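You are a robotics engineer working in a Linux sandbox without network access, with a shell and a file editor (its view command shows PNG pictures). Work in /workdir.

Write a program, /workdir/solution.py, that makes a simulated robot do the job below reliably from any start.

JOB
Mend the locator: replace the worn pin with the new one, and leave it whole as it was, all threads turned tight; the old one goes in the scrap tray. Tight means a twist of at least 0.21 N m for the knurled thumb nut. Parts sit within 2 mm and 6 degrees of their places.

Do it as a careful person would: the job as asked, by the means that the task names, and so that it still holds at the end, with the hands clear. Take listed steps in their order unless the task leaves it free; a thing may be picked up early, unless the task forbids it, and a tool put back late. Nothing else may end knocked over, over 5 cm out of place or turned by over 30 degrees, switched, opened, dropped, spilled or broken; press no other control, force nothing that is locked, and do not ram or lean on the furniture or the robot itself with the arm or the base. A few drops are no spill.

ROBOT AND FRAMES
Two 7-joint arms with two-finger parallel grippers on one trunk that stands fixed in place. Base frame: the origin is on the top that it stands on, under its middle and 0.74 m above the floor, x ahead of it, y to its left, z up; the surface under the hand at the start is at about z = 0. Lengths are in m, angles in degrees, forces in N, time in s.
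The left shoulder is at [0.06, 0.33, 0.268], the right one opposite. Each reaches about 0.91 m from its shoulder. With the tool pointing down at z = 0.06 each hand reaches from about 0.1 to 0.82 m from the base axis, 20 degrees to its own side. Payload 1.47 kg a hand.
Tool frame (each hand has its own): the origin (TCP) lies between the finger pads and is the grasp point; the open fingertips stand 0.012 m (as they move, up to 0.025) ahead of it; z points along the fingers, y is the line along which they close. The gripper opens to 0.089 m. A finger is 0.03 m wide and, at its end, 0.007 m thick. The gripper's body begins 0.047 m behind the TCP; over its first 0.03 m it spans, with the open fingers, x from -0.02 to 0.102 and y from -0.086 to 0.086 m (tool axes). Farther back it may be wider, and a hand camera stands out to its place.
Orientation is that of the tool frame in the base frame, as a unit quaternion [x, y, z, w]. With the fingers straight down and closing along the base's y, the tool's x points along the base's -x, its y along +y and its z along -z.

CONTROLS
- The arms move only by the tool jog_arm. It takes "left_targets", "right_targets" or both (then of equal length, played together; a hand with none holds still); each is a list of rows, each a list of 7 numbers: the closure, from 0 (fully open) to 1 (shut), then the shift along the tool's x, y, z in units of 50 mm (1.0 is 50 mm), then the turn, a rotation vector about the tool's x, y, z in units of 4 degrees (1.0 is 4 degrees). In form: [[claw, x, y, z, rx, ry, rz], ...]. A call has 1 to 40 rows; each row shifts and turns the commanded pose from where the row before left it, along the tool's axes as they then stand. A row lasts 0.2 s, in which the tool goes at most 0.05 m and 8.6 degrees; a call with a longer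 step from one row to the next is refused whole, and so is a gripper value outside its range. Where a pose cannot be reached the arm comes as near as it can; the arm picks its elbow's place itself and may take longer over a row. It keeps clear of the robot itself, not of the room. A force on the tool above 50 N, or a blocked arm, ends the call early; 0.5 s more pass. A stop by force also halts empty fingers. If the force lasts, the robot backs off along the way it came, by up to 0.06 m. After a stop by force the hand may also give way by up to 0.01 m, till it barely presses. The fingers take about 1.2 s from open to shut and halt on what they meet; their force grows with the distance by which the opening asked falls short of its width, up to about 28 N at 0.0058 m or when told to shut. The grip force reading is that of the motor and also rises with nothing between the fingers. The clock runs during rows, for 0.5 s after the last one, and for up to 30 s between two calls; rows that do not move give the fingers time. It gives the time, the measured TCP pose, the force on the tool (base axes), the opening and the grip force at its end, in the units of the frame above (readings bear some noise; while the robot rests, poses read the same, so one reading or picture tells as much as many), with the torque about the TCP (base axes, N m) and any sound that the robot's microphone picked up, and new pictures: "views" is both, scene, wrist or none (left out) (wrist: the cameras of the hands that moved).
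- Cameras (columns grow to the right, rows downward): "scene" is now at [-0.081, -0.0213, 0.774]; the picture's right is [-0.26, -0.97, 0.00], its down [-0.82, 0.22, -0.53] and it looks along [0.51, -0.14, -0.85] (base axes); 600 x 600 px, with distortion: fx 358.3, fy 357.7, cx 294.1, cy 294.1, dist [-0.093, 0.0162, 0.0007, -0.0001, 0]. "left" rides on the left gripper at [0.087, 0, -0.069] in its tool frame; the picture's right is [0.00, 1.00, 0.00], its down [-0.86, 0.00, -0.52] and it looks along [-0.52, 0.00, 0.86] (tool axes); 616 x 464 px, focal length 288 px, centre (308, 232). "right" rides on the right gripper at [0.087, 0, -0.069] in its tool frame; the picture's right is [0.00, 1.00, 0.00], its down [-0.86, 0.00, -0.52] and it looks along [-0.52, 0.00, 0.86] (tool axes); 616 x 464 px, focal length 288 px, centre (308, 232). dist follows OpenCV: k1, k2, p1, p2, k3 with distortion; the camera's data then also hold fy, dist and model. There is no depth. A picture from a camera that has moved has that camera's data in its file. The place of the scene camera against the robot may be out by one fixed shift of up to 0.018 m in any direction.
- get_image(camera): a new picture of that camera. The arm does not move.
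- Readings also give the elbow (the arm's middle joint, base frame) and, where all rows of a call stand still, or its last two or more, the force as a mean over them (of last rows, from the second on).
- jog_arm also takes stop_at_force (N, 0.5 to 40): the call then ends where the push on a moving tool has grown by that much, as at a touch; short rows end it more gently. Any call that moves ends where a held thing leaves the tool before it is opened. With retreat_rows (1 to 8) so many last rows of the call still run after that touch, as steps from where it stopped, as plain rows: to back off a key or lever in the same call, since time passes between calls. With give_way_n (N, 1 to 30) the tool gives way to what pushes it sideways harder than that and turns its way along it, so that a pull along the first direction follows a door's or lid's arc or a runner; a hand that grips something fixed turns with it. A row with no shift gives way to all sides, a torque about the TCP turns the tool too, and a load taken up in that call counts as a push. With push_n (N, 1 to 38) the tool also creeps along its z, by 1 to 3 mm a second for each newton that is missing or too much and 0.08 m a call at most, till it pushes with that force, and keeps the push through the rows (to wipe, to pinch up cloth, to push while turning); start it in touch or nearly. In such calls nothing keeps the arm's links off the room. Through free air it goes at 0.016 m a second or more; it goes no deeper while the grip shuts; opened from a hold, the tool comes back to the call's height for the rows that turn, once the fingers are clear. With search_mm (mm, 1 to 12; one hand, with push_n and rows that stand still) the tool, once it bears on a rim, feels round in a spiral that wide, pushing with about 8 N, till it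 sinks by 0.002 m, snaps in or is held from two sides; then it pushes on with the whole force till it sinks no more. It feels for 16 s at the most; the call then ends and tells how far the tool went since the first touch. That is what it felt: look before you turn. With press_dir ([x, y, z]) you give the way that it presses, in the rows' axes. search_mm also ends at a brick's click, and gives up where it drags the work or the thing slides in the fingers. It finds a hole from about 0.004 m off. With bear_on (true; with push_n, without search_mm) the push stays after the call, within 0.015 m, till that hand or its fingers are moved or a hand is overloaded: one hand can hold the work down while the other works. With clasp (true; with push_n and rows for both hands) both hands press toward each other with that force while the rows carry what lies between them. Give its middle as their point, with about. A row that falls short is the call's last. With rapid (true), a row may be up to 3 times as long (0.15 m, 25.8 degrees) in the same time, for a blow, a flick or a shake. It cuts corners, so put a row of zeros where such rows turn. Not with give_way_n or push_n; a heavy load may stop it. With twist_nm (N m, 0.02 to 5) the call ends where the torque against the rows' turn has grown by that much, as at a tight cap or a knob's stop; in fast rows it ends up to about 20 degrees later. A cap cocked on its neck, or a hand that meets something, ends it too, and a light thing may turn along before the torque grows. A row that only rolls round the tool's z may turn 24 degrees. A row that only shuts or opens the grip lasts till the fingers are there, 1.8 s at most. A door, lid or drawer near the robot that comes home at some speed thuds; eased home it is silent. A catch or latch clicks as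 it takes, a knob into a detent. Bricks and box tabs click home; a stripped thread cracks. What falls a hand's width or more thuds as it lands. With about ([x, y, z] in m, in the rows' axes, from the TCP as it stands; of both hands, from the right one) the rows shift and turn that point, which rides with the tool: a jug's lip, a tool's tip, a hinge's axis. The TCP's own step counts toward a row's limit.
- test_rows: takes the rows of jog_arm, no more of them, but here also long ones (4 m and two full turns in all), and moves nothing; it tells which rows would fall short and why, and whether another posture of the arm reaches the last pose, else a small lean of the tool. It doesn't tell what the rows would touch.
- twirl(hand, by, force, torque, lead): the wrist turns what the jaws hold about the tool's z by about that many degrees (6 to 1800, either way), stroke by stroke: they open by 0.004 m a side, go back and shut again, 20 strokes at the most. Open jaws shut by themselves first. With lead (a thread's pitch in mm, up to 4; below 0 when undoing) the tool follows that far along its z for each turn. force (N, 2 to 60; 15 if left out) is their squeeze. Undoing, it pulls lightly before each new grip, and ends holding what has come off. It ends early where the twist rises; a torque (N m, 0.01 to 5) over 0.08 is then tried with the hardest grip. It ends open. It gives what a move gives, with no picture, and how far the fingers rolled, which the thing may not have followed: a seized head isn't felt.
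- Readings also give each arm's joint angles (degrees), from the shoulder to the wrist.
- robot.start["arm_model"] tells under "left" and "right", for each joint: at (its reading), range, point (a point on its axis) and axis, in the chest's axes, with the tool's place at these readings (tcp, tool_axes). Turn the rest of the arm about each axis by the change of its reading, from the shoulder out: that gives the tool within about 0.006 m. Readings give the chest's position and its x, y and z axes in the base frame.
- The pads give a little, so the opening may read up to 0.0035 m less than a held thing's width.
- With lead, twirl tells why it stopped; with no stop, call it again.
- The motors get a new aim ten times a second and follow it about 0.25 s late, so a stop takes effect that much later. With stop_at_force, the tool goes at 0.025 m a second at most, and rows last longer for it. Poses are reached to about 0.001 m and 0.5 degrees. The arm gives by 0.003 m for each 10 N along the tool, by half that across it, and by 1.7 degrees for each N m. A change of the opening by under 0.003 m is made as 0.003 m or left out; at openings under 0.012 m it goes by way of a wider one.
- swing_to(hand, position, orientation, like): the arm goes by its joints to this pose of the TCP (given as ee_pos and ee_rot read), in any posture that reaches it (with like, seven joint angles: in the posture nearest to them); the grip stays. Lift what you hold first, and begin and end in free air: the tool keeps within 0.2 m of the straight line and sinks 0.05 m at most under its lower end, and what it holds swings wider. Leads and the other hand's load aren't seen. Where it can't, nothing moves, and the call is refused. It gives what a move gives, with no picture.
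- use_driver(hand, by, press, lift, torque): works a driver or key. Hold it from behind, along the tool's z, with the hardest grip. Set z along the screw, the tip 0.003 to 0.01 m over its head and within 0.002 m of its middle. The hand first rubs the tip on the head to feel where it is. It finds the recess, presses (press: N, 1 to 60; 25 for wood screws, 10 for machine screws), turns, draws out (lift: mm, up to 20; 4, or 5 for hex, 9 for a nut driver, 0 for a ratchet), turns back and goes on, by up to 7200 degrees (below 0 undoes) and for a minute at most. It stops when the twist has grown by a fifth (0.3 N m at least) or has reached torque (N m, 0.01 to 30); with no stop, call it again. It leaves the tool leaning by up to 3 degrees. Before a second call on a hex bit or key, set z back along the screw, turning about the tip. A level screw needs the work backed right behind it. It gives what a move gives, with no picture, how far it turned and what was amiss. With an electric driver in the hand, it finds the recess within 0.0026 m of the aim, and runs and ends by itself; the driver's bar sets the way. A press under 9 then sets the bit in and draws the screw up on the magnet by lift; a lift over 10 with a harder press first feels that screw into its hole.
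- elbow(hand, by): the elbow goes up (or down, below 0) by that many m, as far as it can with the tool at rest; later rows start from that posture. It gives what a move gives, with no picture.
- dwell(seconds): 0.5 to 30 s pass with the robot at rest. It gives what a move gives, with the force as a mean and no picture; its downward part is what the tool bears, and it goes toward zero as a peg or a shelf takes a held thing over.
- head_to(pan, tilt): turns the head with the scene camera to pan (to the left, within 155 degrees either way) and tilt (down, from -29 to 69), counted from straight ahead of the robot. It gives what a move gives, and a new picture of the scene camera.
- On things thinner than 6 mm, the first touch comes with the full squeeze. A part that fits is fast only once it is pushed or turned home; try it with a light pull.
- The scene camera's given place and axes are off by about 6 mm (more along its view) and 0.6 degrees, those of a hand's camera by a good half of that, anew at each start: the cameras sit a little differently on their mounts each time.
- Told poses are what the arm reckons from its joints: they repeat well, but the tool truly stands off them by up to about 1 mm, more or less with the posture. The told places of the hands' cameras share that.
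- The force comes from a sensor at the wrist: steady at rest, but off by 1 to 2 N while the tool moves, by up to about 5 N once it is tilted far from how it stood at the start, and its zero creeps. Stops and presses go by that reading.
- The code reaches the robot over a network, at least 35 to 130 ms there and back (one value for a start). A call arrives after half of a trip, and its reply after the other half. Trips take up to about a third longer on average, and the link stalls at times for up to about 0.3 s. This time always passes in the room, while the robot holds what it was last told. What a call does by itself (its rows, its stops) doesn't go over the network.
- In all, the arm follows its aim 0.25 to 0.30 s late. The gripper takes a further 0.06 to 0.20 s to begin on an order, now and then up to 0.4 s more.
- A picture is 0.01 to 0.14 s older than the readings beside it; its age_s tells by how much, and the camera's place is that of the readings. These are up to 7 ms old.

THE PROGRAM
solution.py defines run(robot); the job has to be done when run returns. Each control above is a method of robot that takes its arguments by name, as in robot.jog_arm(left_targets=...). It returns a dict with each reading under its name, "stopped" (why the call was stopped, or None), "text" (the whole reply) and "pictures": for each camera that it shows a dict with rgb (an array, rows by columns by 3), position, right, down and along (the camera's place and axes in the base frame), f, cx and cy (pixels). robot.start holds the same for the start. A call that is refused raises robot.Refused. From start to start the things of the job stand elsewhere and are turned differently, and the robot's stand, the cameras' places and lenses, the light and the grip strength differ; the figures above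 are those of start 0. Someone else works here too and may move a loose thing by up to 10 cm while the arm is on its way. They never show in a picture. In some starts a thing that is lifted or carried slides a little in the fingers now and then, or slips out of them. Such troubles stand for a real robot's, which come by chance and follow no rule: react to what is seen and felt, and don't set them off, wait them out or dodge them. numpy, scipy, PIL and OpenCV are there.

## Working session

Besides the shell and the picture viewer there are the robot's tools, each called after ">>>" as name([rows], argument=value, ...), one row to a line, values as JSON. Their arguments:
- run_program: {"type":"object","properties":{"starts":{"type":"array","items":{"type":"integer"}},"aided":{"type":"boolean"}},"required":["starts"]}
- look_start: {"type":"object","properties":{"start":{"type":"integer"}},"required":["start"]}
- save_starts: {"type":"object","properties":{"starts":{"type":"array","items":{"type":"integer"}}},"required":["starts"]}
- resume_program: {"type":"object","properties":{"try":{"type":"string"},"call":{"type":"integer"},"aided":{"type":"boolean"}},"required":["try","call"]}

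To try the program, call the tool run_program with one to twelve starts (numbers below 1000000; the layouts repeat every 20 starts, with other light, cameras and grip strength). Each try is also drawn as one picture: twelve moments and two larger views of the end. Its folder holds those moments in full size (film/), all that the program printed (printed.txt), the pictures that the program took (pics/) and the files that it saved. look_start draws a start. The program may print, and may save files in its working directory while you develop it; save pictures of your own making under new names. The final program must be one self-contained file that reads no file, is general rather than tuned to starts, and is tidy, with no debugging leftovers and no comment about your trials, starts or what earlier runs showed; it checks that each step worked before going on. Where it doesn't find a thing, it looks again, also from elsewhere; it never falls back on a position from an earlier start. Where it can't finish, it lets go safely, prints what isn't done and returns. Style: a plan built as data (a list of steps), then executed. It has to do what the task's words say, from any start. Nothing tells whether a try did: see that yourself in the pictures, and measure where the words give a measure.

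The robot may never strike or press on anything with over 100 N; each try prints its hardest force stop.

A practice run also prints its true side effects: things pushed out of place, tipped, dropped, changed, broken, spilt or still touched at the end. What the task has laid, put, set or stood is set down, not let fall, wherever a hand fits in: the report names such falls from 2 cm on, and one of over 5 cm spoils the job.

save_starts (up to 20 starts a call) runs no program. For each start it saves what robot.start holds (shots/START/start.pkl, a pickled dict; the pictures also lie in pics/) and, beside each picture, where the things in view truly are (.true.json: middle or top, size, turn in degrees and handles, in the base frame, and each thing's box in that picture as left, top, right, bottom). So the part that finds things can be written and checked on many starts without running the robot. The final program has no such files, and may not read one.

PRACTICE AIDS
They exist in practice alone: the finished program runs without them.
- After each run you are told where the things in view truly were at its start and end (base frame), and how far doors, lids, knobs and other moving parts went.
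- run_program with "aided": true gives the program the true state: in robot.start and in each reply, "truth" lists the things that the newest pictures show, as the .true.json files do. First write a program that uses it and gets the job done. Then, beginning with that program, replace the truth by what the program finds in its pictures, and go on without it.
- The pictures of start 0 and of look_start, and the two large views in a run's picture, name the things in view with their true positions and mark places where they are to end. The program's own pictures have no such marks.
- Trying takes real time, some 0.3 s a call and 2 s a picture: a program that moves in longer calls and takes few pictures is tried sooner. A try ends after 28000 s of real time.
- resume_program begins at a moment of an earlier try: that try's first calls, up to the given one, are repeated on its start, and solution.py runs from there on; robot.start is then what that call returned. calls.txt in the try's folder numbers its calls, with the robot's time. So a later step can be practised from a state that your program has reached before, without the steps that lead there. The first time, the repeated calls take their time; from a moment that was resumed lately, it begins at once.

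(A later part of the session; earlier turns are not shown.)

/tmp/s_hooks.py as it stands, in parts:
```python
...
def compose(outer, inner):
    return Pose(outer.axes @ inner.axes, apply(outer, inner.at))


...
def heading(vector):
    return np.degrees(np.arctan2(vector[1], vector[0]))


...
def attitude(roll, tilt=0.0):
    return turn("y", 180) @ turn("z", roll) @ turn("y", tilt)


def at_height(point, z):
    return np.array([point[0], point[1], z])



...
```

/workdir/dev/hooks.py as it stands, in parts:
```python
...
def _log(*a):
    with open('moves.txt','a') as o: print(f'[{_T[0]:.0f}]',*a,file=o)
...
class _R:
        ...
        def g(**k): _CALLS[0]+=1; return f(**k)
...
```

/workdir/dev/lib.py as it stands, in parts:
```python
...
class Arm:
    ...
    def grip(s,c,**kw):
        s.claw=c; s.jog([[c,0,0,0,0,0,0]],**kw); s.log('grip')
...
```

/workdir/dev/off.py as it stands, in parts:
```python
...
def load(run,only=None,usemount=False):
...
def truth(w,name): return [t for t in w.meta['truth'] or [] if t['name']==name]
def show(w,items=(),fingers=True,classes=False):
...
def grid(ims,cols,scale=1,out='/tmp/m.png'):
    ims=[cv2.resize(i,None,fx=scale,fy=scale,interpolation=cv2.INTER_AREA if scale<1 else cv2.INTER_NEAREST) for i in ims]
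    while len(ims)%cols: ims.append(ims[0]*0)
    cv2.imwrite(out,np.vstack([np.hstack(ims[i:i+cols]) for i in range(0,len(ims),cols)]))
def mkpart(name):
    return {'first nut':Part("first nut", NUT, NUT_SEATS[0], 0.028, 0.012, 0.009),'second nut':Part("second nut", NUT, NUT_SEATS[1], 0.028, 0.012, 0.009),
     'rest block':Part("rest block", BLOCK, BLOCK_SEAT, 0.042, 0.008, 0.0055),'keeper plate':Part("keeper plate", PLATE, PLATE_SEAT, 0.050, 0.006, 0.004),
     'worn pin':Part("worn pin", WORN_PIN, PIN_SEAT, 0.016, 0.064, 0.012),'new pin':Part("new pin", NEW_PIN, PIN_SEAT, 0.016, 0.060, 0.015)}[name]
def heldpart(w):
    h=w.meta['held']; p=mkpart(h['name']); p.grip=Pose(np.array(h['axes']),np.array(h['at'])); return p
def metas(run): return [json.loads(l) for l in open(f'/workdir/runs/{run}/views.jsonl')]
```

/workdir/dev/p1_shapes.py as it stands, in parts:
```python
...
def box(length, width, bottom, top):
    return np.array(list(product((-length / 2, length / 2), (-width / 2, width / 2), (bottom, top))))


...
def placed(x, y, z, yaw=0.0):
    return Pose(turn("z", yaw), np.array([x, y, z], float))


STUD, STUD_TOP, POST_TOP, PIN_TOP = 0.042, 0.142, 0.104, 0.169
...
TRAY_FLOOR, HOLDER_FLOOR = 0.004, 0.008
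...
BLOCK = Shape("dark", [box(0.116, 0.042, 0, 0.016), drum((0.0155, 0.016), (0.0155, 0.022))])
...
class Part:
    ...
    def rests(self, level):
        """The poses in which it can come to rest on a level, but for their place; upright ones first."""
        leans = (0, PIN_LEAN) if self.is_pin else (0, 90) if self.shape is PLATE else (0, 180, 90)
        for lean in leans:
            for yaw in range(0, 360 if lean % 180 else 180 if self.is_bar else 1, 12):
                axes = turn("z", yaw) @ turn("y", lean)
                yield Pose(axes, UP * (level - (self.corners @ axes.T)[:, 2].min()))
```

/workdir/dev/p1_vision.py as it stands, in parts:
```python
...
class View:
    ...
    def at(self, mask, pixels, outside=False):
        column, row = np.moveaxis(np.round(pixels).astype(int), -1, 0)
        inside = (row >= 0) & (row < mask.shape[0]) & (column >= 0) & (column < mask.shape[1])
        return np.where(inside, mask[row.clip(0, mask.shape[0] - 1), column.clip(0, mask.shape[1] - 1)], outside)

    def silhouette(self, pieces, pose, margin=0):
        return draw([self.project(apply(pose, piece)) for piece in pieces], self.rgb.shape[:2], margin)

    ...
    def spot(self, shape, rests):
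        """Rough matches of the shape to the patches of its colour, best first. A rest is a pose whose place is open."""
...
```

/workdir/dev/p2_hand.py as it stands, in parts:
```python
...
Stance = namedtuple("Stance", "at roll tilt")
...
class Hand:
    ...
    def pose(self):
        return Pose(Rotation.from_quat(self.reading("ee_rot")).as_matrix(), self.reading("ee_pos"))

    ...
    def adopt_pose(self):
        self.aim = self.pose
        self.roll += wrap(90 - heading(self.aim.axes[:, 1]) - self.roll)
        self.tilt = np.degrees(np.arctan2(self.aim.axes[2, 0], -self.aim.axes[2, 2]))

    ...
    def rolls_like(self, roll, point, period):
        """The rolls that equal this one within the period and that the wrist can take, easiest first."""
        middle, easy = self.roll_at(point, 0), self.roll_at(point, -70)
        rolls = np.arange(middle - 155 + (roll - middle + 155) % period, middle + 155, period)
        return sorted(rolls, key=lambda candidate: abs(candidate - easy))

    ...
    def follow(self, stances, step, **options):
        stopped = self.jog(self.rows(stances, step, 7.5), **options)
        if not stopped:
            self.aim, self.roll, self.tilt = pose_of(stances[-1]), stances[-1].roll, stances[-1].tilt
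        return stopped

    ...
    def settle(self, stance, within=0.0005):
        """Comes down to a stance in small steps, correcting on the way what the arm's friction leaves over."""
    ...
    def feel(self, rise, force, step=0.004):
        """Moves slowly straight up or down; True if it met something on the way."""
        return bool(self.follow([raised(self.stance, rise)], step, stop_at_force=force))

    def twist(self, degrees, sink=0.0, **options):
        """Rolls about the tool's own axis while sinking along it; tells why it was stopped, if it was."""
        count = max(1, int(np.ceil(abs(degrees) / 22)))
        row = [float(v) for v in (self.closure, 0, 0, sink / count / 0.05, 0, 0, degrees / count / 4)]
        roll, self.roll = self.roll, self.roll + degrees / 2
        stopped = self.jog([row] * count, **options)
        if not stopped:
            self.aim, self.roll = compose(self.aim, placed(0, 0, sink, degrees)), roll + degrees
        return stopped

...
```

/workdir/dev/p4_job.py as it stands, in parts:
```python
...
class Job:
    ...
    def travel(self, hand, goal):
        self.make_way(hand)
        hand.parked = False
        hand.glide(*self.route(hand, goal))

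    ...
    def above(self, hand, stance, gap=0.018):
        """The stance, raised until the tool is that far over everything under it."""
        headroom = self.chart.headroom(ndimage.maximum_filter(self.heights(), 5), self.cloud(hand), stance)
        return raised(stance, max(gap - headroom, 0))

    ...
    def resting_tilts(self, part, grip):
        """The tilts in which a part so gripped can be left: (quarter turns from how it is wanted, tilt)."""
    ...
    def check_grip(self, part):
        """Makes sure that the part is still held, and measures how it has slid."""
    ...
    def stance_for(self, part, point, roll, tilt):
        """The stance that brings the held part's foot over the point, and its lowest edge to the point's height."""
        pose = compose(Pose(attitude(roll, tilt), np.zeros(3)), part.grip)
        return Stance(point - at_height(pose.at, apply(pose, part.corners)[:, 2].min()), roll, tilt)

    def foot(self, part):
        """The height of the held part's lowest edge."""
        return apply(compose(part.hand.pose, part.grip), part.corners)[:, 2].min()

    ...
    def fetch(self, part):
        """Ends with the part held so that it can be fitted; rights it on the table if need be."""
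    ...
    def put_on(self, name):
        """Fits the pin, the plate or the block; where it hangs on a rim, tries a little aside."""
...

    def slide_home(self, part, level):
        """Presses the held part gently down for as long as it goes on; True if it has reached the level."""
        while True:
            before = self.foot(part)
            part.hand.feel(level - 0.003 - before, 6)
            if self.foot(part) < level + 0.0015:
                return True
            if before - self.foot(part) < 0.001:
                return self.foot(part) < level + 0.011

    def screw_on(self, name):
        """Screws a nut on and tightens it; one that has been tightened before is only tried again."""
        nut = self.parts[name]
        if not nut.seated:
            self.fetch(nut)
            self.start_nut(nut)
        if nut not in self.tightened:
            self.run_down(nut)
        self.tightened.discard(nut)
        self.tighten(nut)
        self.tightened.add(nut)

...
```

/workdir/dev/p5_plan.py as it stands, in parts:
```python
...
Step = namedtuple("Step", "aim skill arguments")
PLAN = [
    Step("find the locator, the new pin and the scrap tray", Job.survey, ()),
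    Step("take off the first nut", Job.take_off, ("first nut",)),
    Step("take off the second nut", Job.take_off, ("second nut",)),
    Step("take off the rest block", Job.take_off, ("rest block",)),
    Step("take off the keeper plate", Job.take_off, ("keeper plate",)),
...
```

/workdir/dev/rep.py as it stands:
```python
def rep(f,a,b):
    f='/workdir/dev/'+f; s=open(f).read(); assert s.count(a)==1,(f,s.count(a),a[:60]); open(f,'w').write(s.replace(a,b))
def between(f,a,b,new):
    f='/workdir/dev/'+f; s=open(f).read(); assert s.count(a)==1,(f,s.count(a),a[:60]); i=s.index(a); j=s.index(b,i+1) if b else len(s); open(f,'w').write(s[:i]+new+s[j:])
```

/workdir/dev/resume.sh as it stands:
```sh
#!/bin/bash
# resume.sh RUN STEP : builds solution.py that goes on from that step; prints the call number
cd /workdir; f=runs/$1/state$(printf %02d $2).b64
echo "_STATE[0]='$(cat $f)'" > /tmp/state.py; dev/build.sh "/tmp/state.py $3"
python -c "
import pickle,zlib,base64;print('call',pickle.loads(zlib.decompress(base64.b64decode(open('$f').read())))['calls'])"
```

```bash
cd /workdir; for s in 100 101 105 104; do echo $s; grep CAL runs/016_start$s/moves.txt | tail -1; awk '/===== fit the keeper/,/===== screw on the first/' runs/016_start$s/moves.txt | sed 's/ q(.*)//' | cut -c1-130 | grep -E "SEAT|slide_home" | tail -7; done; awk '/===== fit the keeper/,/===== fit the rest/' runs/016_start104/moves.txt | grep slide_home | sed 's/.*r (\(.*\)) r\([0-9.]*\) t\([-0-9.]*\).*/\1 \2 \3/' | tr '\n' '|'; cat > /tmp/t1.py <<'EOF'
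exec(open('/workdir/dev/off.py').read())
V=load('016_start105',[36,61,62],True)
ims=[show(V[n]) for n in (36,61,62)]+[show(V[n],classes=True) for n in (36,61,62)]
p=mkpart('worn pin')
for n in (36,61,62): print([ (round(m.score,2),m.pose.at) for m in V[n].spot(p.shape,list(p.rests(TRAY_FLOOR)))[:3]])
grid(ims,3,.8)
EOF
python /tmp/t1.py
```

```text
100
[90] CAL 0.92 (284.9 -50.0 0.0) yaw89.9 up(0.00 0.00 1.00) (0.27 -0.44 -0.02 3.69 0.16 -5.04)
[464] feel<slide_home<put_on r (284.9 -49.3 166.5) r91.2 t0.5 F(0.4 0.4 -2.1) T0.00 w50.0: t 
[472] feel<slide_home<put_on r (284.7 -50.0 144.3) r89.2 t0.2 F(0.3 0.8 -2.1) T-0.01 w50.0:  
[474] feel<slide_home<put_on r (284.8 -49.5 131.9) r89.2 t0.2 F(0.2 0.3 -1.9) T0.00 w50.0: t 
[475] feel<slide_home<put_on r (284.8 -49.4 130.6) r89.2 t0.2 F(0.1 0.4 -1.9) T0.00 w50.0: t 
[477] SEAT keeper plate rise-0.6 sh0.97 ERR(-0.1 0.0 0.0) yaw-1.1 ttilt0
[505] feel<slide_home<put_on r (284.7 -50.4 142.7) r90.4 t0.1 F(0.1 0.3 -5.5) T-0.01 w42.2:  
[508] SEAT rest block rise-0.3 sh0.61 ERR(-0.1 0.0 0.0) yaw-0.1 ttilt0
101
[93] CAL 0.94 (335.3 50.2 0.0) yaw90.0 up(0.00 0.00 1.00) (0.07 -0.33 0.13 -1.01 1.68 5.45)
[503] feel<slide_home<put_on r (335.5 50.0 128.9) r90.2 t-0.3 F(-0.4 0.0 -1.9) T0.01 w50.0:  
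[505] SEAT keeper plate rise-0.3 sh0.90 ERR(0.3 0.2 0.0) yaw-0.0 ttilt0
[535] feel<slide_home<put_on r (335.4 51.0 143.5) r89.7 t0.0 F(-0.6 -0.6 -5.3) T0.00 w42.1:  
[537] SEAT rest block rise-0.2 sh0.51 ERR(0.3 -0.8 0.0) yaw-0.0 ttilt0
105
[88] CAL 0.95 (334.2 100.2 0.0) yaw90.1 up(0.00 0.00 1.00) (0.15 0.08 -0.28 -3.06 0.86 -8.39)
[488] feel<slide_home<put_on r (334.2 101.3 129.6) r89.7 t0.5 F(0.7 -0.7 -2.1) T0.01 w50.0:  
[490] SEAT keeper plate rise0.1 sh0.95 ERR(-0.8 -0.8 0.0) yaw0.1 ttilt0
[517] feel<slide_home<put_on r (334.2 100.4 143.5) r90.2 t0.2 F(0.9 -0.4 -5.7) T0.04 w42.0:  
[520] SEAT rest block rise0.5 sh0.62 ERR(-0.8 0.2 0.0) yaw0.1 ttilt0
104
[94] CAL 0.93 (284.7 1.0 0.0) yaw89.7 up(0.00 0.00 1.00) (0.20 -0.23 -0.01 2.14 -2.81 0.28)
[787] feel<slide_home<put_on r (284.8 -0.6 169.9) r90.5 t1.4 F(-0.3 1.8 -4.4) T0.01 w42.0: t 
[798] feel<slide_home<put_on r (285.1 0.9 168.3) r91.5 t2.3 F(1.7 1.6 -6.1) T0.09 w42.0:  
[799] feel<slide_home<put_on r (285.2 0.8 166.9) r91.5 t2.3 F(1.6 1.9 -5.2) T0.08 w42.0: t 
[800] feel<slide_home<put_on r (285.3 1.1 166.0) r91.1 t2.6 F(1.6 2.3 -5.7) T0.24 w42.0: t 
[801] feel<slide_home<put_on r (284.8 1.0 165.0) r91.0 t2.4 F(2.3 3.1 -6.7) T0.30 w42.0: t 
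[810] feel<slide_home<put_on r (285.1 2.2 143.8) r89.4 t-1.1 F(1.2 2.5 -2.0) T-0.02 w42.0  
[814] SEAT rest block rise0.5 sh0.53 ERR(-0.3 2.0 0.0) yaw-1.3 ttilt0
284.7 1.0 144.4 90.1 0.2|285.0 1.1 144.8 90.2 0.3|284.7 0.4 165.1 91.0 0.7|285.2 0.5 144.6 91.1 0.9|285.2 0.4 144.7 91.1 0.9|284.8 0.9 165.9 88.9 1.1|285.0 0.7 165.6 89.1 1.1|284.3 1.0 166.5 92.8 1.1|284.5 1.4 166.7 92.8 1.1|284.6 0.7 166.3 88.1 1.8|284.6 0.8 166.5 88.1 1.8|284.8 1.0 166.5 93.9 1.8|285.1 1.4 166.5 93.9 1.8|285.0 1.2 166.7 87.0 2.3|285.3 1.5 166.7 87.0 2.3|285.0 0.5 144.7 90.5 2.7|285.1 0.5 144.9 90.5 2.7|285.2 0.3 166.1 91.3 3.3|285.2 0.3 166.1 91.3 3.3|285.1 0.3 144.3 89.1 3.1|285.2 0.3 144.4 89.2 3.2|284.4 0.5 166.2 92.4 3.0|284.5 0.7 166.3 92.4 3.3|284.9 0.0 166.5 87.7 3.7|285.4 0.2 166.4 87.7 3.7|284.3 0.7 166.3 93.9 4.3|284.4 0.3 166.3 93.9 4.3|285.3 -0.1 166.2 86.6 4.9|285.5 -0.1 166.2 86.6 4.9|284.8 -1.2 143.1 90.6 5.6|284.8 -0.9 142.8 90.6 5.6|285.4 -1.3 165.3 91.6 8.3|285.3 -2.0 164.0 91.4 8.5|285.3 -1.7 164.1 91.4 8.5|285.2 -0.8 143.9 89.2 6.6|285.1 -0.8 144.1 89.3 6.6|284.5 -0.9 166.2 92.6 6.6|284.4 -0.9 166.1 92.6 6.6|284.3 -1.1 165.5 88.0 7.5|284.6 -0.8 165.6 88.0 7.3|284.1 -1.4 165.8 94.0 7.6|284.4 -1.0 165.9 94.0 7.6|284.9 -1.6 165.9 86.6 8.3|285.2 -1.3 165.9 86.6 8.3|284.8 0.9 143.5 90.5 -0.4|284.9 0.5 128.8 90.5 -0.1|[(0.68, array([ 0.66, -0.78,  0.02])), (0.68, array([ 0.57, -0.78,  0.02])), (0.68, array([ 0.58, -0.79,  0.02]))]
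[(0.68, array([-0.05, -0.88,  0.02])), (0.67, array([-0.1 , -0.94,  0.02])), (0.64, array([ 0.68, -0.78,  0.02]))]
[(0.79, array([ 0.53, -1.13,  0.02])), (0.76, array([ 0.52, -1.05,  0.02])), (0.75, array([ 0.51, -0.94,  0.  ]))]
```

View /tmp/m.png

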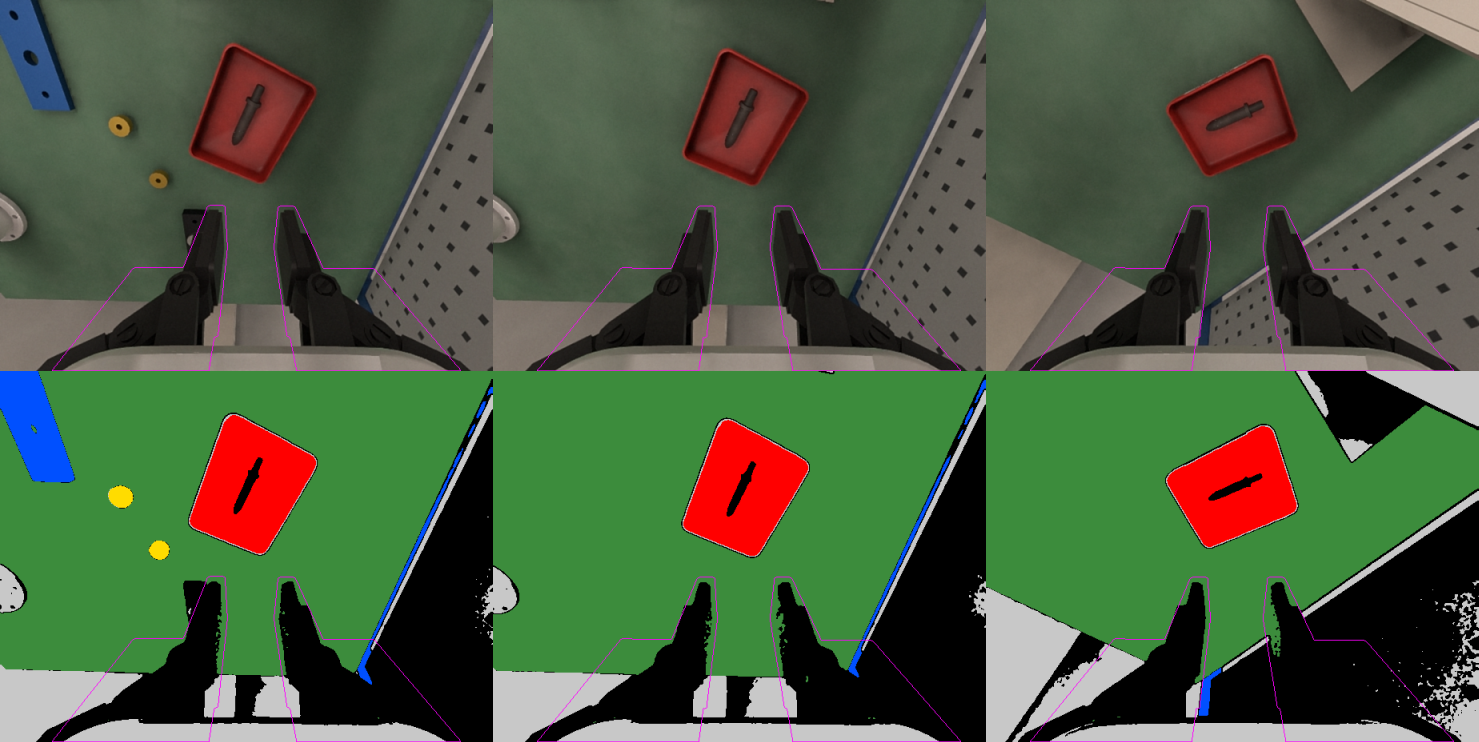

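```bash
cd /workdir; cat > /tmp/e2.py <<'EOF'
exec(open('/workdir/dev/rep.py').read())
J='p4_job.py'
rep('p2_hand.py','''    def twist(self, degrees''','''    def wiggle(self, force):
        """Presses lightly along the tool while it circles ever wider and rocks about the vertical."""
        middle, row = self.stance, np.arange(1, 36)
        circles = np.minimum(0.0006 + 0.00005 * row, 0.0018) * np.array([np.cos(0.8 * row), np.sin(0.8 * row), 0 * row])
        rolls = middle.roll + np.sin(0.35 * row) * 1.1
        self.follow([Stance(middle.at + shift, roll, middle.tilt) for shift, roll in zip(circles.T, rolls)] + [middle],
                    0.01, push_n=force)
        self.adopt_pose()

    def twist(self, degrees''')
between(J,'    def slide_home(self, part, level):','    def screw_on(self, name):','''    def slide_home(self, part, level):
        """Eases the held part down, wiggling it where it hangs; True if it has reached the level."""
        for _ in range(5):
            part.hand.feel(level - 0.003 - self.foot(part), 3.5)
            hung = self.foot(part)
            if hung > level + 0.0018:
                part.hand.wiggle(3)
            if self.foot(part) < level + 0.0018 or self.foot(part) > hung - 0.001:
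                break
        return self.foot(part) < level + 0.0018

''')
EOF
python /tmp/e2.py; cat > /tmp/x1.py <<'EOF'
def _exp(s,name):
    part=s.parts[name]; tilt=s.fetch(part); hand=part.hand; seat=compose(hand.locator,part.seat)
    length = attitude(0, tilt) @ part.grip.axes[:, 0]
    roll=hand.rolls_like(heading(length) - heading(seat.axes[:, 0]), seat.at, 180)[0]
    s.travel(hand,s.above(hand,s.stance_for(part,seat.at,roll,tilt),.012)); s.check_grip(part)
    for x,y,yaw in [(0,0,0),(0,.8,0),(0,-1,0),(.8,0,0),(-.8,.5,0),(0,0,1),(0,0,-1),(.5,.5,.7),(0,0,2),(0,0,-2),(0,1.5,0),(1.5,0,0),(-1,-1,-1),(0,0,3)]:
        tilt=s.resting_tilts(part,part.grip)[0][1]
        hand.settle(s.stance_for(part,at_height(seat.at,PIN_TOP+.003)+[x/1e3,y/1e3,0],roll+yaw,tilt))
        ok=s.slide_home(part,seat.at[2]); _log('RESULT',x,y,yaw,ok,f'{s.foot(part)*1000:.1f} tilt{tilt:.1f}')
        hand.feel(PIN_TOP+.004-s.foot(part),20); s.check_grip(part)
    s.put_on(name)
PLAN[7]=Step('exp plate',_exp,('keeper plate',)); PLAN[8]=Step('exp block',_exp,('rest block',)); del PLAN[9:]
EOF
dev/resume.sh 016_start104 7 /tmp/x1.py
```

```text
1486 solution.py
call 277
```

>>> resume_program(try="016_start104", call=277, aided=true)

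```text
start 104: the program ran to its end; ended at 1591 s after 445 calls; force stops 0; side effects: none; picture: runs/017_start104/film.png
truly, at the start (base frame, m): new pin middle [0.34, 0.2, 0.053], turned -90.0 degrees; blue keeper plate middle [0.285, 0.0, 0.11], turned -90.0 degrees; black rest block middle [0.285, 0.0, 0.127], turned -90.0 degrees; knurled thumb nut middle [0.285, 0.042, 0.141], turned -90.0 degrees; knurled thumb nut middle [0.285, -0.042, 0.141], turned -90.0 degrees; worn pin middle [0.285, 0.0, 0.124], turned -90.0 degrees; loc scrap top [0.444, -0.267, 0.004], turned -112.0 degrees; leaflet middle [0.499, 0.129, 0.133], turned -80.0 degrees; scrap tray middle [0.444, -0.267, 0.018], turned -112.0 degrees
truly, at the end (base frame, m): new pin middle [0.285, 0.0, 0.124], turned 168.0 degrees; blue keeper plate middle [0.284, 0.0, 0.11], turned -90.0 degrees; black rest block middle [0.285, -0.001, 0.127], turned -90.0 degrees; knurled thumb nut middle [0.347, -0.482, 0.009], turned 62.0 degrees; knurled thumb nut middle [0.348, -0.445, 0.009], turned -125.0 degrees; worn pin middle [0.446, -0.258, 0.014], turned 156.0 degrees; loc scrap top [0.445, -0.267, 0.004], turned -112.0 degrees; leaflet middle [0.499, 0.129, 0.133], turned -80.0 degrees; scrap tray middle [0.445, -0.267, 0.018], turned -112.0 degrees
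exp block: the rest block is not seen properly in the fingers
The locator is mended.
```

```bash
cd /workdir; grep -E "slide_home|RESULT|TROUBLE" runs/017_start104/moves.txt | sed 's/ q(.*)//; s/<slide_home.* r (/ (/; s/ w[0-9.]*//' | cut -c1-100 | head -120
```

```text
[500] feel (285.1 1.3 165.6) r90.4 t0.2 F(-0.3 -0.4 -1.7) T0.01:  
[508]iggle (284.6 1.3 138.3) r90.0 t0.2 F(0.1 0.2 -1.8) T0.01 w50.1  
[510] feel (284.6 1.4 128.7) r90.0 t0.2 F(0.2 0.5 -2.1) T0.00: t 
[510] RESULT 0 0 0 True 103.6 tilt0.2
[519] feel (284.5 1.8 166.7) r90.5 t0.6 F(-0.4 -0.3 -1.5) T0.01:  
[527]iggle (284.5 1.2 147.7) r90.0 t0.6 F(0.5 -2.9 -0.7) T0.04 w50.1  
[528] feel (284.3 1.2 144.5) r90.0 t0.8 F(0.2 0.3 -1.9) T-0.01: t 
[536]iggle (284.6 1.3 143.4) r90.0 t0.5 F(2.1 -0.1 -0.7) T0.04 w50.1  
[536] RESULT 0 0.8 0 False 118.3 tilt0.5
[546] feel (284.6 0.6 130.0) r90.2 t0.2 F(0.2 0.6 -1.8) T0.04:  
[546] RESULT 0 -1 0 True 105.0 tilt0.2
[559] feel (285.2 1.1 165.9) r90.3 t0.5 F(0.0 0.0 -1.9) T0.01:  
[566]iggle (284.5 1.4 144.4) r89.8 t0.2 F(-0.6 -2.3 0.0) T0.01 w50.1  
[568] feel (284.5 1.3 144.7) r89.8 t0.2 F(0.3 -0.2 -1.8) T-0.01: t 
[575]iggle (284.5 1.5 130.3) r90.0 t0.2 F(-0.1 -0.1 -1.4) T0.01 w50.1  
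[575] RESULT 0.8 0 0 True 105.1 tilt0.4
[584] feel (284.2 1.6 166.1) r90.5 t0.6 F(0.1 -0.2 -1.3) T0.01:  
[592]iggle (284.4 1.2 154.0) r90.0 t0.8 F(1.5 -1.8 -0.5) T0.02 w50.1  
[593] feel (284.3 1.2 145.3) r90.0 t1.0 F(2.5 -1.1 -1.8) T0.02: t 
[601]iggle (284.5 1.4 144.4) r90.0 t0.6 F(2.3 -1.1 0.4) T-0.04 w50.1  
[601] RESULT -0.8 0.5 0 False 119.4 tilt0.6
[609] feel (284.1 0.3 166.3) r91.3 t1.1 F(-0.2 0.4 -1.7) T-0.01:  
[617]iggle (285.0 1.4 156.4) r91.1 t1.0 F(2.9 -0.3 -0.2) T0.19 w50.1  
[618] feel (284.9 1.0 151.3) r91.0 t1.1 F(3.2 1.0 -2.5) T0.15: t 
[626]iggle (285.2 0.9 141.0) r91.0 t1.1 F(4.6 1.7 -3.0) T0.30 w50.1  
[627] feel (285.1 0.8 139.3) r91.1 t1.0 F(4.0 0.7 -3.6) T0.34: t 
[635]iggle (285.1 1.2 130.0) r91.2 t0.9 F(5.0 -1.3 0.0) T0.21 w50.1  
[635] RESULT 0 0 1 True 104.9 tilt1.0
[647] feel (285.0 1.2 165.9) r89.0 t1.5 F(0.2 0.1 -1.7) T0.01:  
[655]iggle (284.9 1.0 144.0) r89.0 t1.6 F(0.0 -1.6 1.7) T-0.03 w50.1  
[656] feel (284.9 0.7 144.1) r89.0 t1.6 F(0.8 -0.1 -1.9) T-0.01: t 
[664]iggle (284.8 1.1 128.2) r89.4 t1.5 F(0.3 0.0 -0.5) T0.01 w50.1  
[664] RESULT 0 0 -1 True 103.4 tilt1.8
[673] feel (285.3 1.6 166.2) r91.2 t1.9 F(0.0 0.4 -1.6) T0.01:  
[681]iggle (285.2 1.4 154.2) r91.0 t1.6 F(-0.4 -2.3 -1.6) T0.13 w50.1  
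[682] feel (285.2 1.2 153.2) r91.0 t1.8 F(0.0 -0.1 -1.6) T0.02: t 
[690]iggle (285.0 1.2 139.2) r91.0 t1.7 F(-0.6 -2.4 -0.2) T0.14 w50.1  
[691] feel (285.0 1.2 129.8) r91.0 t1.8 F(-0.5 -1.4 -1.6) T0.04: t 
[691] RESULT 0.5 0.5 0.7 True 105.0 tilt1.8
[703] feel (284.8 1.7 166.2) r92.5 t1.6 F(0.1 -0.1 -1.7) T0.02:  
[710]iggle (285.2 1.7 158.0) r91.3 t1.3 F(0.6 -0.4 0.2) T0.58 w50.1  
[712] feel (285.0 1.1 157.0) r91.3 t1.3 F(0.9 -0.2 -3.1) T0.32: t 
[719]iggle (285.2 2.1 147.0) r91.3 t1.3 F(0.4 -0.6 0.3) T0.56 w50.1  
[720] feel (285.2 1.8 146.7) r91.3 t1.4 F(0.8 -1.1 -1.7) T0.34: t 
[728]iggle (285.2 2.1 142.9) r91.1 t1.4 F(2.6 -0.2 0.8) T0.58 w50.1  
[729] feel (285.2 1.6 142.9) r91.1 t1.3 F(1.3 -0.6 -1.3) T0.33: t 
[737]iggle (285.0 2.0 141.4) r91.2 t1.2 F(2.9 0.1 0.3) T0.58 w50.1  
[738] feel (285.0 1.8 141.3) r91.2 t1.1 F(1.6 0.9 -1.7) T0.31: t 
[746]iggle (285.2 2.2 140.8) r91.1 t1.4 F(2.8 -0.5 0.8) T0.57 w50.1  
[746] RESULT 0 0 2 False 116.2 tilt1.5
[755] feel (285.4 2.0 163.3) r88.5 t1.6 F(1.3 1.4 -2.5) T-0.04: t 
[763]iggle (285.2 2.1 150.5) r88.5 t1.9 F(0.0 0.0 -0.1) T-0.29 w50.1  
[764] feel (285.0 1.9 149.3) r88.7 t1.9 F(1.1 1.1 -2.3) T-0.06: t 
[772]iggle (285.3 2.1 139.2) r88.7 t2.1 F(0.4 0.4 -0.1) T-0.31 w50.1  
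[773] feel (285.3 2.0 138.7) r88.8 t2.1 F(0.6 1.1 -1.3) T-0.22: t 
[781]iggle (285.1 2.4 133.7) r88.7 t2.0 F(0.7 0.2 0.0) T-0.31 w50.1  
[782] feel (285.2 2.3 132.9) r88.7 t1.9 F(1.4 2.1 -3.7) T-0.32: t 
[790]iggle (285.1 1.9 130.5) r88.3 t2.2 F(-0.1 3.2 -0.8) T-0.37 w50.4  
[791] feel (285.1 1.9 129.7) r88.5 t2.2 F(0.4 1.4 -2.0) T-0.23: t 
[799]iggle (285.4 1.8 127.9) r88.5 t2.2 F(-1.3 3.4 1.3) T-0.37 w50.4  
[799] RESULT 0 0 -2 False 107.1 tilt2.0
[810] feel (284.6 2.3 141.8) r90.2 t-0.2 F(0.3 0.4 -1.8) T0.02:  
[818]iggle (284.6 2.5 128.3) r90.0 t-0.1 F(1.6 1.7 -0.2) T0.10 w50.1  
[819] feel (284.6 2.3 127.9) r90.2 t-0.2 F(1.2 0.2 -1.5) T0.08: t 
[827]iggle (284.7 2.9 127.6) r90.0 t0.0 F(1.3 1.2 2.0) T-0.04 w50.1  
[827] RESULT 0 1.5 0 False 106.3 tilt-0.2
[836] feel (285.7 3.0 167.1) r90.3 t-2.5 F(-0.5 0.7 -1.6) T0.01: t 
[844]iggle (285.8 2.8 153.1) r89.8 t-2.1 F(-1.7 3.3 -1.6) T0.03 w50.1  
[845] feel (285.8 3.0 145.0) r90.0 t-2.3 F(-0.5 1.9 -1.7) T0.03: t 
[853]iggle (284.9 3.0 142.9) r89.7 t-2.0 F(-0.6 4.6 -0.8) T0.01 w50.1  
[854] feel (285.4 3.0 141.7) r89.8 t-2.2 F(-0.3 2.0 -1.5) T-0.01: t 
[862]iggle (285.2 3.1 129.8) r89.7 t-2.1 F(-2.1 6.4 -1.2) T0.01 w50.1  
[863] feel (285.6 3.0 129.7) r90.0 t-1.9 F(-0.9 5.5 -2.2) T0.02: t 
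[871]iggle (285.3 2.8 127.3) r90.0 t-2.0 F(-2.1 7.3 0.4) T0.03 w50.1  
[872] feel (285.6 2.8 127.6) r90.0 t-1.9 F(-1.0 4.9 -0.9) T-0.01: t 
[880]iggle (285.5 2.8 127.2) r89.8 t-2.0 F(-1.9 7.1 0.0) T0.02 w50.1  
[880] RESULT 1.5 0 0 False 106.2 tilt-2.3
[890] feel (283.2 1.9 166.5) r89.2 t-4.2 F(0.0 1.1 -1.5) T0.00: t 
[898]iggle (282.6 2.1 164.9) r88.8 t-4.1 F(-0.4 1.6 0.7) T0.04 w50.1  
[899] feel (283.7 1.9 165.0) r88.9 t-4.0 F(-0.1 1.3 -1.5) T0.01: t 
[907]iggle (283.0 2.4 164.7) r89.0 t-4.0 F(-1.3 4.6 1.5) T-0.06 w50.1  
[907] RESULT -1 -1 -1 False 144.3 tilt-4.0
[917] feel (284.6 3.3 166.0) r93.2 t-6.0 F(-0.1 1.6 -2.0) T0.00: t 
[925]iggle (284.4 3.5 164.5) r93.3 t-6.3 F(-1.5 2.1 0.8) T0.07 w50.1  
[926] feel (284.6 3.0 164.6) r93.4 t-6.2 F(0.1 1.4 -1.9) T0.01: t 
[934]iggle (284.2 3.5 164.4) r93.1 t-6.1 F(-2.2 1.3 2.8) T0.14 w50.1  
[934] RESULT 0 0 3 False 144.2 tilt-6.1
[969] feel (284.9 0.4 128.6) r90.3 t-0.4 F(0.2 0.7 -2.0) T0.02:  
[1001] feel (284.7 -0.0 169.7) r90.2 t1.1 F(-0.2 1.5 -5.3) T0.00:  
[1008]iggle (284.6 0.9 143.9) r89.8 t0.8 F(0.8 2.3 -2.2) T-0.01 w42.0  
[1008] RESULT 0 0 0 True 116.0 tilt0.9
[1019] feel (284.8 0.6 147.4) r90.2 t1.3 F(1.1 0.4 -5.8) T0.05:  
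[1026]iggle (284.7 1.0 143.8) r90.1 t1.6 F(1.6 0.1 -2.6) T0.06 w42.0  
[1026] RESULT 0 0.8 0 True 115.8 tilt1.5
[1035] feel (284.8 -0.1 167.7) r90.2 t2.8 F(-0.2 1.7 -5.8) T0.00:  
[1043]iggle (284.5 0.0 145.9) r90.2 t2.5 F(1.1 1.4 -5.7) T0.05 w42.0  
[1044] feel (284.5 0.2 143.7) r90.2 t2.4 F(1.0 1.5 -5.9) T0.05: t 
[1044] RESULT 0 -1 0 True 115.9 tilt2.4
[1052] feel (285.2 -0.2 167.9) r90.6 t3.1 F(0.3 0.5 -5.7) T0.01:  
[1060]iggle (285.3 1.0 144.4) r90.3 t2.8 F(0.3 0.6 -3.8) T0.02 w42.0  
[1060] RESULT 0.8 0 0 True 116.3 tilt3.0
[1068] feel (284.6 0.7 169.6) r90.3 t2.9 F(0.5 0.8 -5.1) T0.03:  
[1076]iggle (284.5 1.1 145.1) r90.0 t2.9 F(2.8 -0.5 -5.8) T0.10 w42.0  
[1076] RESULT -0.8 0.5 0 True 117.1 tilt3.0
[1087] feel (285.3 -0.4 169.3) r91.3 t3.3 F(1.3 1.5 -5.6) T0.06:  
[1094]iggle (285.3 0.9 152.3) r91.0 t3.4 F(1.3 0.2 -4.9) T0.14 w42.0  
[1096] feel (285.1 0.1 149.0) r90.9 t3.4 F(1.3 1.7 -6.4) T0.08: t 
[1104]iggle (285.2 0.9 143.7) r90.9 t3.2 F(2.3 -0.2 -3.1) T0.27 w42.0  
[1104] RESULT 0 0 1 True 115.7 tilt3.3
[1116] feel (284.6 0.1 146.8) r89.8 t3.9 F(0.2 0.9 -5.5) T0.00:  
[1124]iggle (285.2 0.2 143.8) r89.6 t3.9 F(0.4 0.5 -2.8) T-0.04 w42.0  
[1124] RESULT 0 0 -1 True 115.6 tilt3.6
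[1132] feel (285.0 0.6 169.0) r91.2 t3.2 F(0.2 0.8 -5.8) T0.02:  
[1140]iggle (285.2 1.0 148.8) r91.0 t3.0 F(-1.0 -2.2 -3.3) T0.08 w42.0  
[1141] feel (285.2 1.0 148.9) r91.0 t3.1 F(0.4 0.8 -5.6) T0.02: t 
[1149]iggle (285.2 1.3 143.9) r90.9 t3.2 F(1.3 -2.0 -4.6) T0.22 w42.0  
[1149] RESULT 0.5 0.5 0.7 True 117.4 tilt3.1
[1158] feel (284.3 -0.4 169.6) r92.1 t3.2 F(-0.2 1.0 -5.3) T0.02:  
[1166]iggle (285.1 1.3 166.1) r91.0 t2.9 F(1.9 1.9 -2.1) T0.54 w42.0  
[1167] feel (285.2 0.4 158.8) r91.0 t3.1 F(2.9 3.3 -7.0) T0.38: t 
```

```bash
cd /workdir; grep -E "RESULT|TROUBLE|HELD rest" runs/017_start104/moves.txt | tail -32 | cut -c1-130; cat > /tmp/t1.py <<'EOF'
exec(open('/workdir/dev/off.py').read())
ms=[m for m in metas('017_start104') if m['held'] and m['held']['name']=='rest block']
ns=[ms[1]['n'],ms[8]['n'],ms[12]['n']]
V=load('017_start104',ns,True)
ims=[]
for c in (False,True):
  for n in ns:
    w=V[n]; q=heldpart(w); ims.append(show(w,[(q.shape,compose(w.tool,q.grip))],classes=c))
grid(ims,3,.8)
EOF
python /tmp/t1.py
```

```text
[1199] HELD rest block 0.39 d(-0.4 0.0 7.4) hold(-0.1 0.0 24.3) lean-0.8 ERR(-0.0 2.2 -2.2) yaw-0.6 ttilt7
[1206] RESULT 0 0 0 True 116.3 tilt-0.8
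[1210] HELD rest block 0.61 d(-0.1 0.0 -3.4) hold(-0.2 0.0 20.9) lean-3.3 ERR(-0.1 0.8 1.3) yaw-0.5 ttilt2
[1219] RESULT 0 0.8 0 True 116.5 tilt-3.3
[1222] HELD rest block 0.68 d(-0.1 0.0 -0.4) hold(-0.3 0.0 20.5) lean-4.1 ERR(-0.0 0.8 0.7) yaw0.5 ttilt0
[1237] RESULT 0 -1 0 True 116.7 tilt-4.1
[1240] HELD rest block 0.64 d(-0.0 0.0 0.1) hold(-0.3 0.0 20.7) lean-4.6 ERR(0.4 0.9 1.3) yaw-0.3 ttilt0
[1256] RESULT 0.8 0 0 True 116.4 tilt-4.6
[1260] HELD rest block 0.55 d(-0.0 0.0 0.3) hold(-0.3 0.0 20.9) lean-4.8 ERR(0.5 0.8 1.0) yaw0.1 ttilt0
[1273] RESULT -0.8 0.5 0 True 116.7 tilt-4.8
[1276] HELD rest block 0.61 d(-0.0 0.0 -0.1) hold(-0.4 0.0 20.9) lean-5.4 ERR(-0.6 0.6 1.4) yaw0.4 ttilt0
[1302] RESULT 0 0 1 True 116.7 tilt-5.4
[1305] HELD rest block 0.58 d(-0.0 0.0 0.3) hold(-0.4 0.0 21.1) lean-5.9 ERR(0.1 1.0 0.9) yaw-0.2 ttilt0
[1328] RESULT 0 0 -1 False 120.5 tilt-5.9
[1331] HELD rest block 0.62 d(0.0 0.0 -0.1) hold(-0.4 0.0 21.1) lean-6.4 ERR(-0.2 0.9 0.3) yaw-0.1 ttilt0
[1362] RESULT 0.5 0.5 0.7 False 120.7 tilt-6.4
[1366] HELD rest block 0.66 d(0.0 0.0 0.3) hold(-0.3 0.0 21.4) lean-6.7 ERR(0.2 0.4 0.4) yaw0.2 ttilt0
[1406] RESULT 0 0 2 False 121.3 tilt-6.7
[1409] HELD rest block 0.55 d(0.5 0.0 3.6) hold(0.1 0.0 25.0) lean-9.1 ERR(-0.3 -0.2 -1.1) yaw-0.2 ttilt3
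[1441] RESULT 0 0 -2 True 117.8 tilt-9.1
[1444] HELD rest block 0.58 d(0.3 0.0 1.8) hold(0.5 0.0 26.8) lean-8.6 ERR(-0.3 -1.1 -2.5) yaw0.5 ttilt1
[1457] RESULT 0 1.5 0 False 139.6 tilt-8.6
[1460] HELD rest block 0.51 d(-0.2 0.0 -1.2) hold(0.3 0.0 25.6) lean-8.3 ERR(-0.6 -1.8 -1.3) yaw-0.1 ttilt0
[1491] RESULT 1.5 0 0 True 114.7 tilt-8.3
[1495] HELD rest block 0.52 d(0.2 0.0 0.9) hold(0.5 0.0 26.4) lean-7.3 ERR(0.2 -1.0 -2.4) yaw-0.4 ttilt0
[1520] RESULT -1 -1 -1 True 116.8 tilt-7.3
[1524] HELD rest block 0.51 d(-0.1 0.0 -0.8) hold(0.4 0.0 25.7) lean-7.5 ERR(0.1 -1.4 -1.2) yaw-0.3 ttilt0
[1536] RESULT 0 0 3 False 140.7 tilt-7.5
[1538] HELD rest block 0.57 d(0.2 0.0 1.1) hold(0.6 0.0 26.8) lean-6.1 ERR(-0.3 -1.8 -1.8) yaw-0.1 ttilt0
[1544] HELD rest block 0.56 d(-0.1 0.0 -1.1) hold(0.6 0.0 25.7) lean-7.2 ERR(0.8 -1.5 -2.2) yaw-0.4 ttilt2
[1559] HELD rest block 0.55 d(-0.0 0.0 1.2) hold(0.1 0.0 19.3) lean1.1 ERR(1.1 2.6 -1.5) yaw0.2 ttilt0
[1564] HELD rest block 0.54 d(-0.0 0.0 0.1) hold(0.1 0.0 19.4) lean1.2 ERR(-0.6 2.4 0.2) yaw0.4 ttilt1
```

View /tmp/m.png

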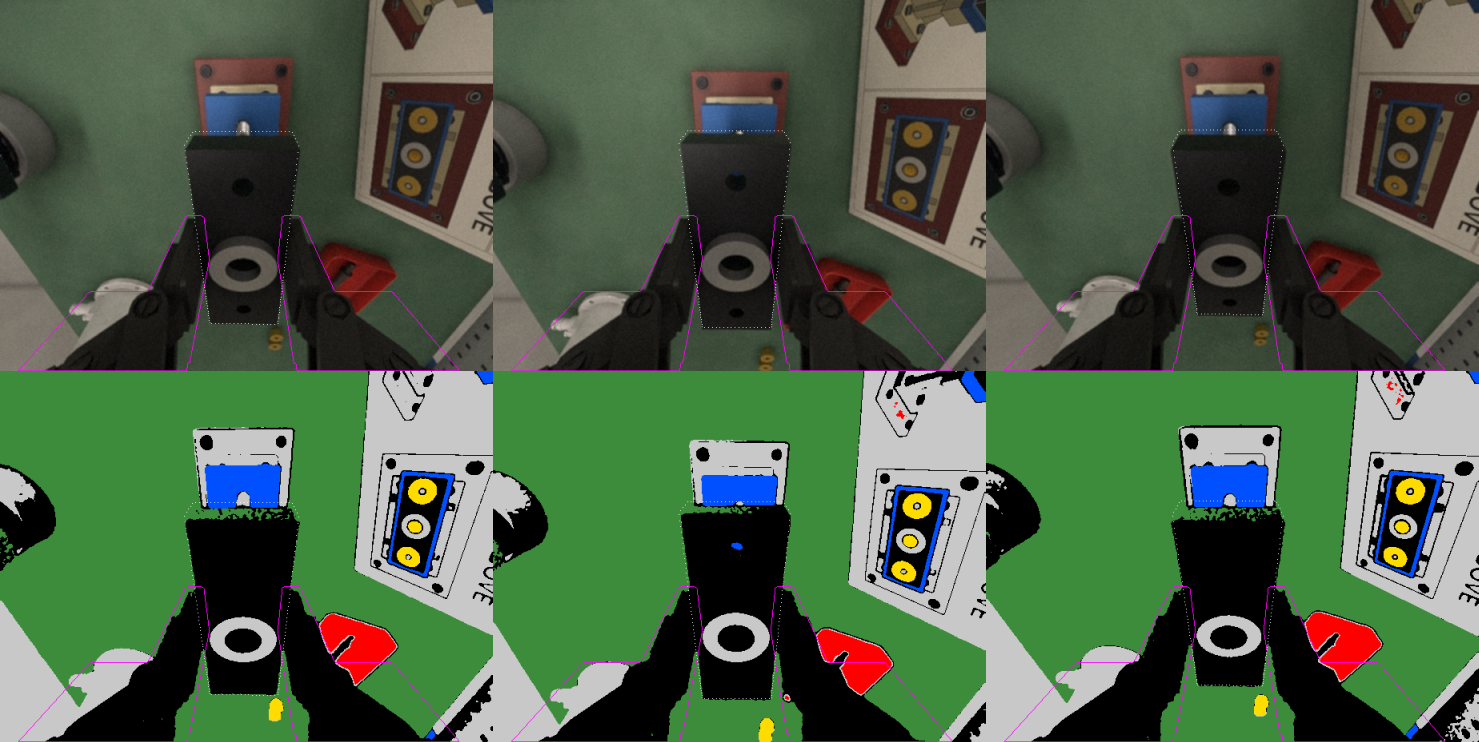

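```bash
cd /workdir; cat > /tmp/t1.py <<'EOF'
exec(open('/workdir/dev/off.py').read())
for run in ['014_start1','016_start100','016_start101','016_start102','016_start103','016_start104','016_start105']:
    ms=metas(run)
    ns=[m['n'] for m in ms if m['n']>22 and any('block' in t['name'] and t['centre'][2]<0.07 and not t.get('tilt') and np.hypot(t['centre'][0]-m['at'][0],t['centre'][1]-m['at'][1])<.03 for t in m['truth'] or [])][:3]
    V=load(run,ns,True)
    for n in ns:
        v=V[n]; t=truth(v,'black rest block')[0]; p=placed(t['centre'][0],t['centre'][1],t['centre'][2]-.011,t['yaw'])
        sm=cv2.GaussianBlur(v.rgb,(0,0),1.)+6; L=np.log(sm/v.camera.table); g=L[...,1]; r=L[...,0]-g; b=L[...,2]-g
        er=lambda m,k:cv2.erode(m.astype(np.uint8),np.ones((k,k),np.uint8))>0
        body=v.silhouette(BLOCK.pieces[:1],p); top=v.silhouette([box(.116,.042,.016,.016)],p); boss=v.silhouette(BLOCK.pieces[1:],p,3)
        side=er(body&~top,5)&~v.hidden&~boss; tp=er(top,7)&~boss&~v.hidden; ring=v.silhouette(BLOCK.pieces,p,7)&~v.silhouette(BLOCK.pieces,p,3)&~v.hidden
        f=lambda m,q:(np.percentile(g[m],q),np.median((r+b)[m]).round(2)) if m.sum()>5 else None
        print(run,n,'tab',v.camera.table.round(),'top',f(tp,[50,95]),'side',f(side,[50,95]),'ring',f(ring,[1,10,50]))
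EOF
python /tmp/t1.py | sed 's/array//g; s/np.float[0-9]*//g'
```

```text
014_start1 28 tab [94. 94. 68.] top (([-1.27, -1.  ]), (0.47)) side (([-0.94, -0.88]), (0.12)) ring (([-0.74, -0.56, -0.3 ]), (-0.01))
014_start1 29 tab [94. 94. 68.] top (([-1.13, -0.9 ]), (0.46)) side (([-0.8 , -0.77]), (0.05)) ring (([-0.72, -0.61, -0.35]), (-0.01))
016_start100 28 tab [81. 99. 80.] top (([-1.2 , -0.85]), (0.44)) side (([-0.97, -0.77]), (0.06)) ring (([-0.68, -0.52, -0.28]), (-0.01))
016_start100 29 tab [81. 99. 80.] top (([-1.16, -0.98]), (0.44)) side (([-0.95, -0.78]), (0.06)) ring (([-0.71, -0.63, -0.36]), (-0.01))
016_start100 48 tab [81. 99. 80.] top (([-1.22, -1.  ]), (0.44)) side (([-1.03, -0.94]), (0.08)) ring (([-0.75, -0.68, -0.4 ]), (-0.01))
016_start101 28 tab [78. 94. 76.] top (([-1.13, -0.85]), (0.45)) side (([-0.77, -0.56]), (0.09)) ring (([-0.73, -0.48, -0.18]), (-0.0))
016_start101 29 tab [78. 94. 76.] top (([-1.22, -0.92]), (0.45)) side (([-0.89, -0.8 ]), (-0.0)) ring (([-0.93, -0.79, -0.41]), (-0.02))
016_start101 46 tab [78. 94. 76.] top (([-1.26, -0.96]), (0.45)) side (([-0.92, -0.88]), (-0.0)) ring (([-0.95, -0.84, -0.46]), (-0.02))
016_start102 28 tab [82. 94. 73.] top (([-1.4 , -1.15]), (0.45)) side (([-1.16, -1.08]), (0.07)) ring (([-0.84, -0.62, -0.43]), (-0.02))
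016_start102 29 tab [82. 94. 73.] top (([-1.23, -0.94]), (0.45)) side (([-0.98, -0.92]), (0.02)) ring (([-1.01, -0.89, -0.51]), (-0.04))
016_start103 28 tab [78. 99. 83.] top (([-1.13, -0.98]), (0.45)) side None ring (([-0.44, -0.39, -0.26]), (-0.0))
016_start103 29 tab [78. 99. 83.] top (([-1.11, -0.95]), (0.45)) side None ring (([-0.53, -0.44, -0.23]), (-0.0))
016_start103 30 tab [78. 99. 83.] top (([-0.45, -0.25]), (0.46)) side None ring (([-0.93, -0.73, -0.18]), (0.04))
016_start104 29 tab [73. 88. 69.] top (([-1.11, -0.92]), (0.44)) side (([-0.92, -0.82]), (0.02)) ring (([-0.75, -0.6 , -0.3 ]), (-0.0))
016_start104 74 tab [73. 88. 69.] top (([-1.25, -1.03]), (0.44)) side (([-1.02, -0.96]), (0.03)) ring (([-0.88, -0.77, -0.48]), (-0.01))
016_start104 75 tab [73. 88. 69.] top (([-1.24, -0.95]), (0.44)) side (([-1.12, -1.02]), (0.09)) ring (([-0.86, -0.66, -0.34]), (0.01))
016_start105 28 tab [ 85. 100.  80.] top (([-1.32, -1.08]), (0.45)) side (([-1.11, -1.04]), (0.04)) ring (([-0.83, -0.58, -0.46]), (-0.02))
016_start105 29 tab [ 85. 100.  80.] top (([-1.34, -1.06]), (0.45)) side (([-1.09, -1.04]), (-0.0)) ring (([-1.28, -1.03, -0.6 ]), (-0.02))
016_start105 46 tab [ 85. 100.  80.] top (([-1.27, -0.98]), (0.45)) side (([-1.  , -0.95]), (0.01)) ring (([-1.08, -0.94, -0.55]), (-0.02))
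```

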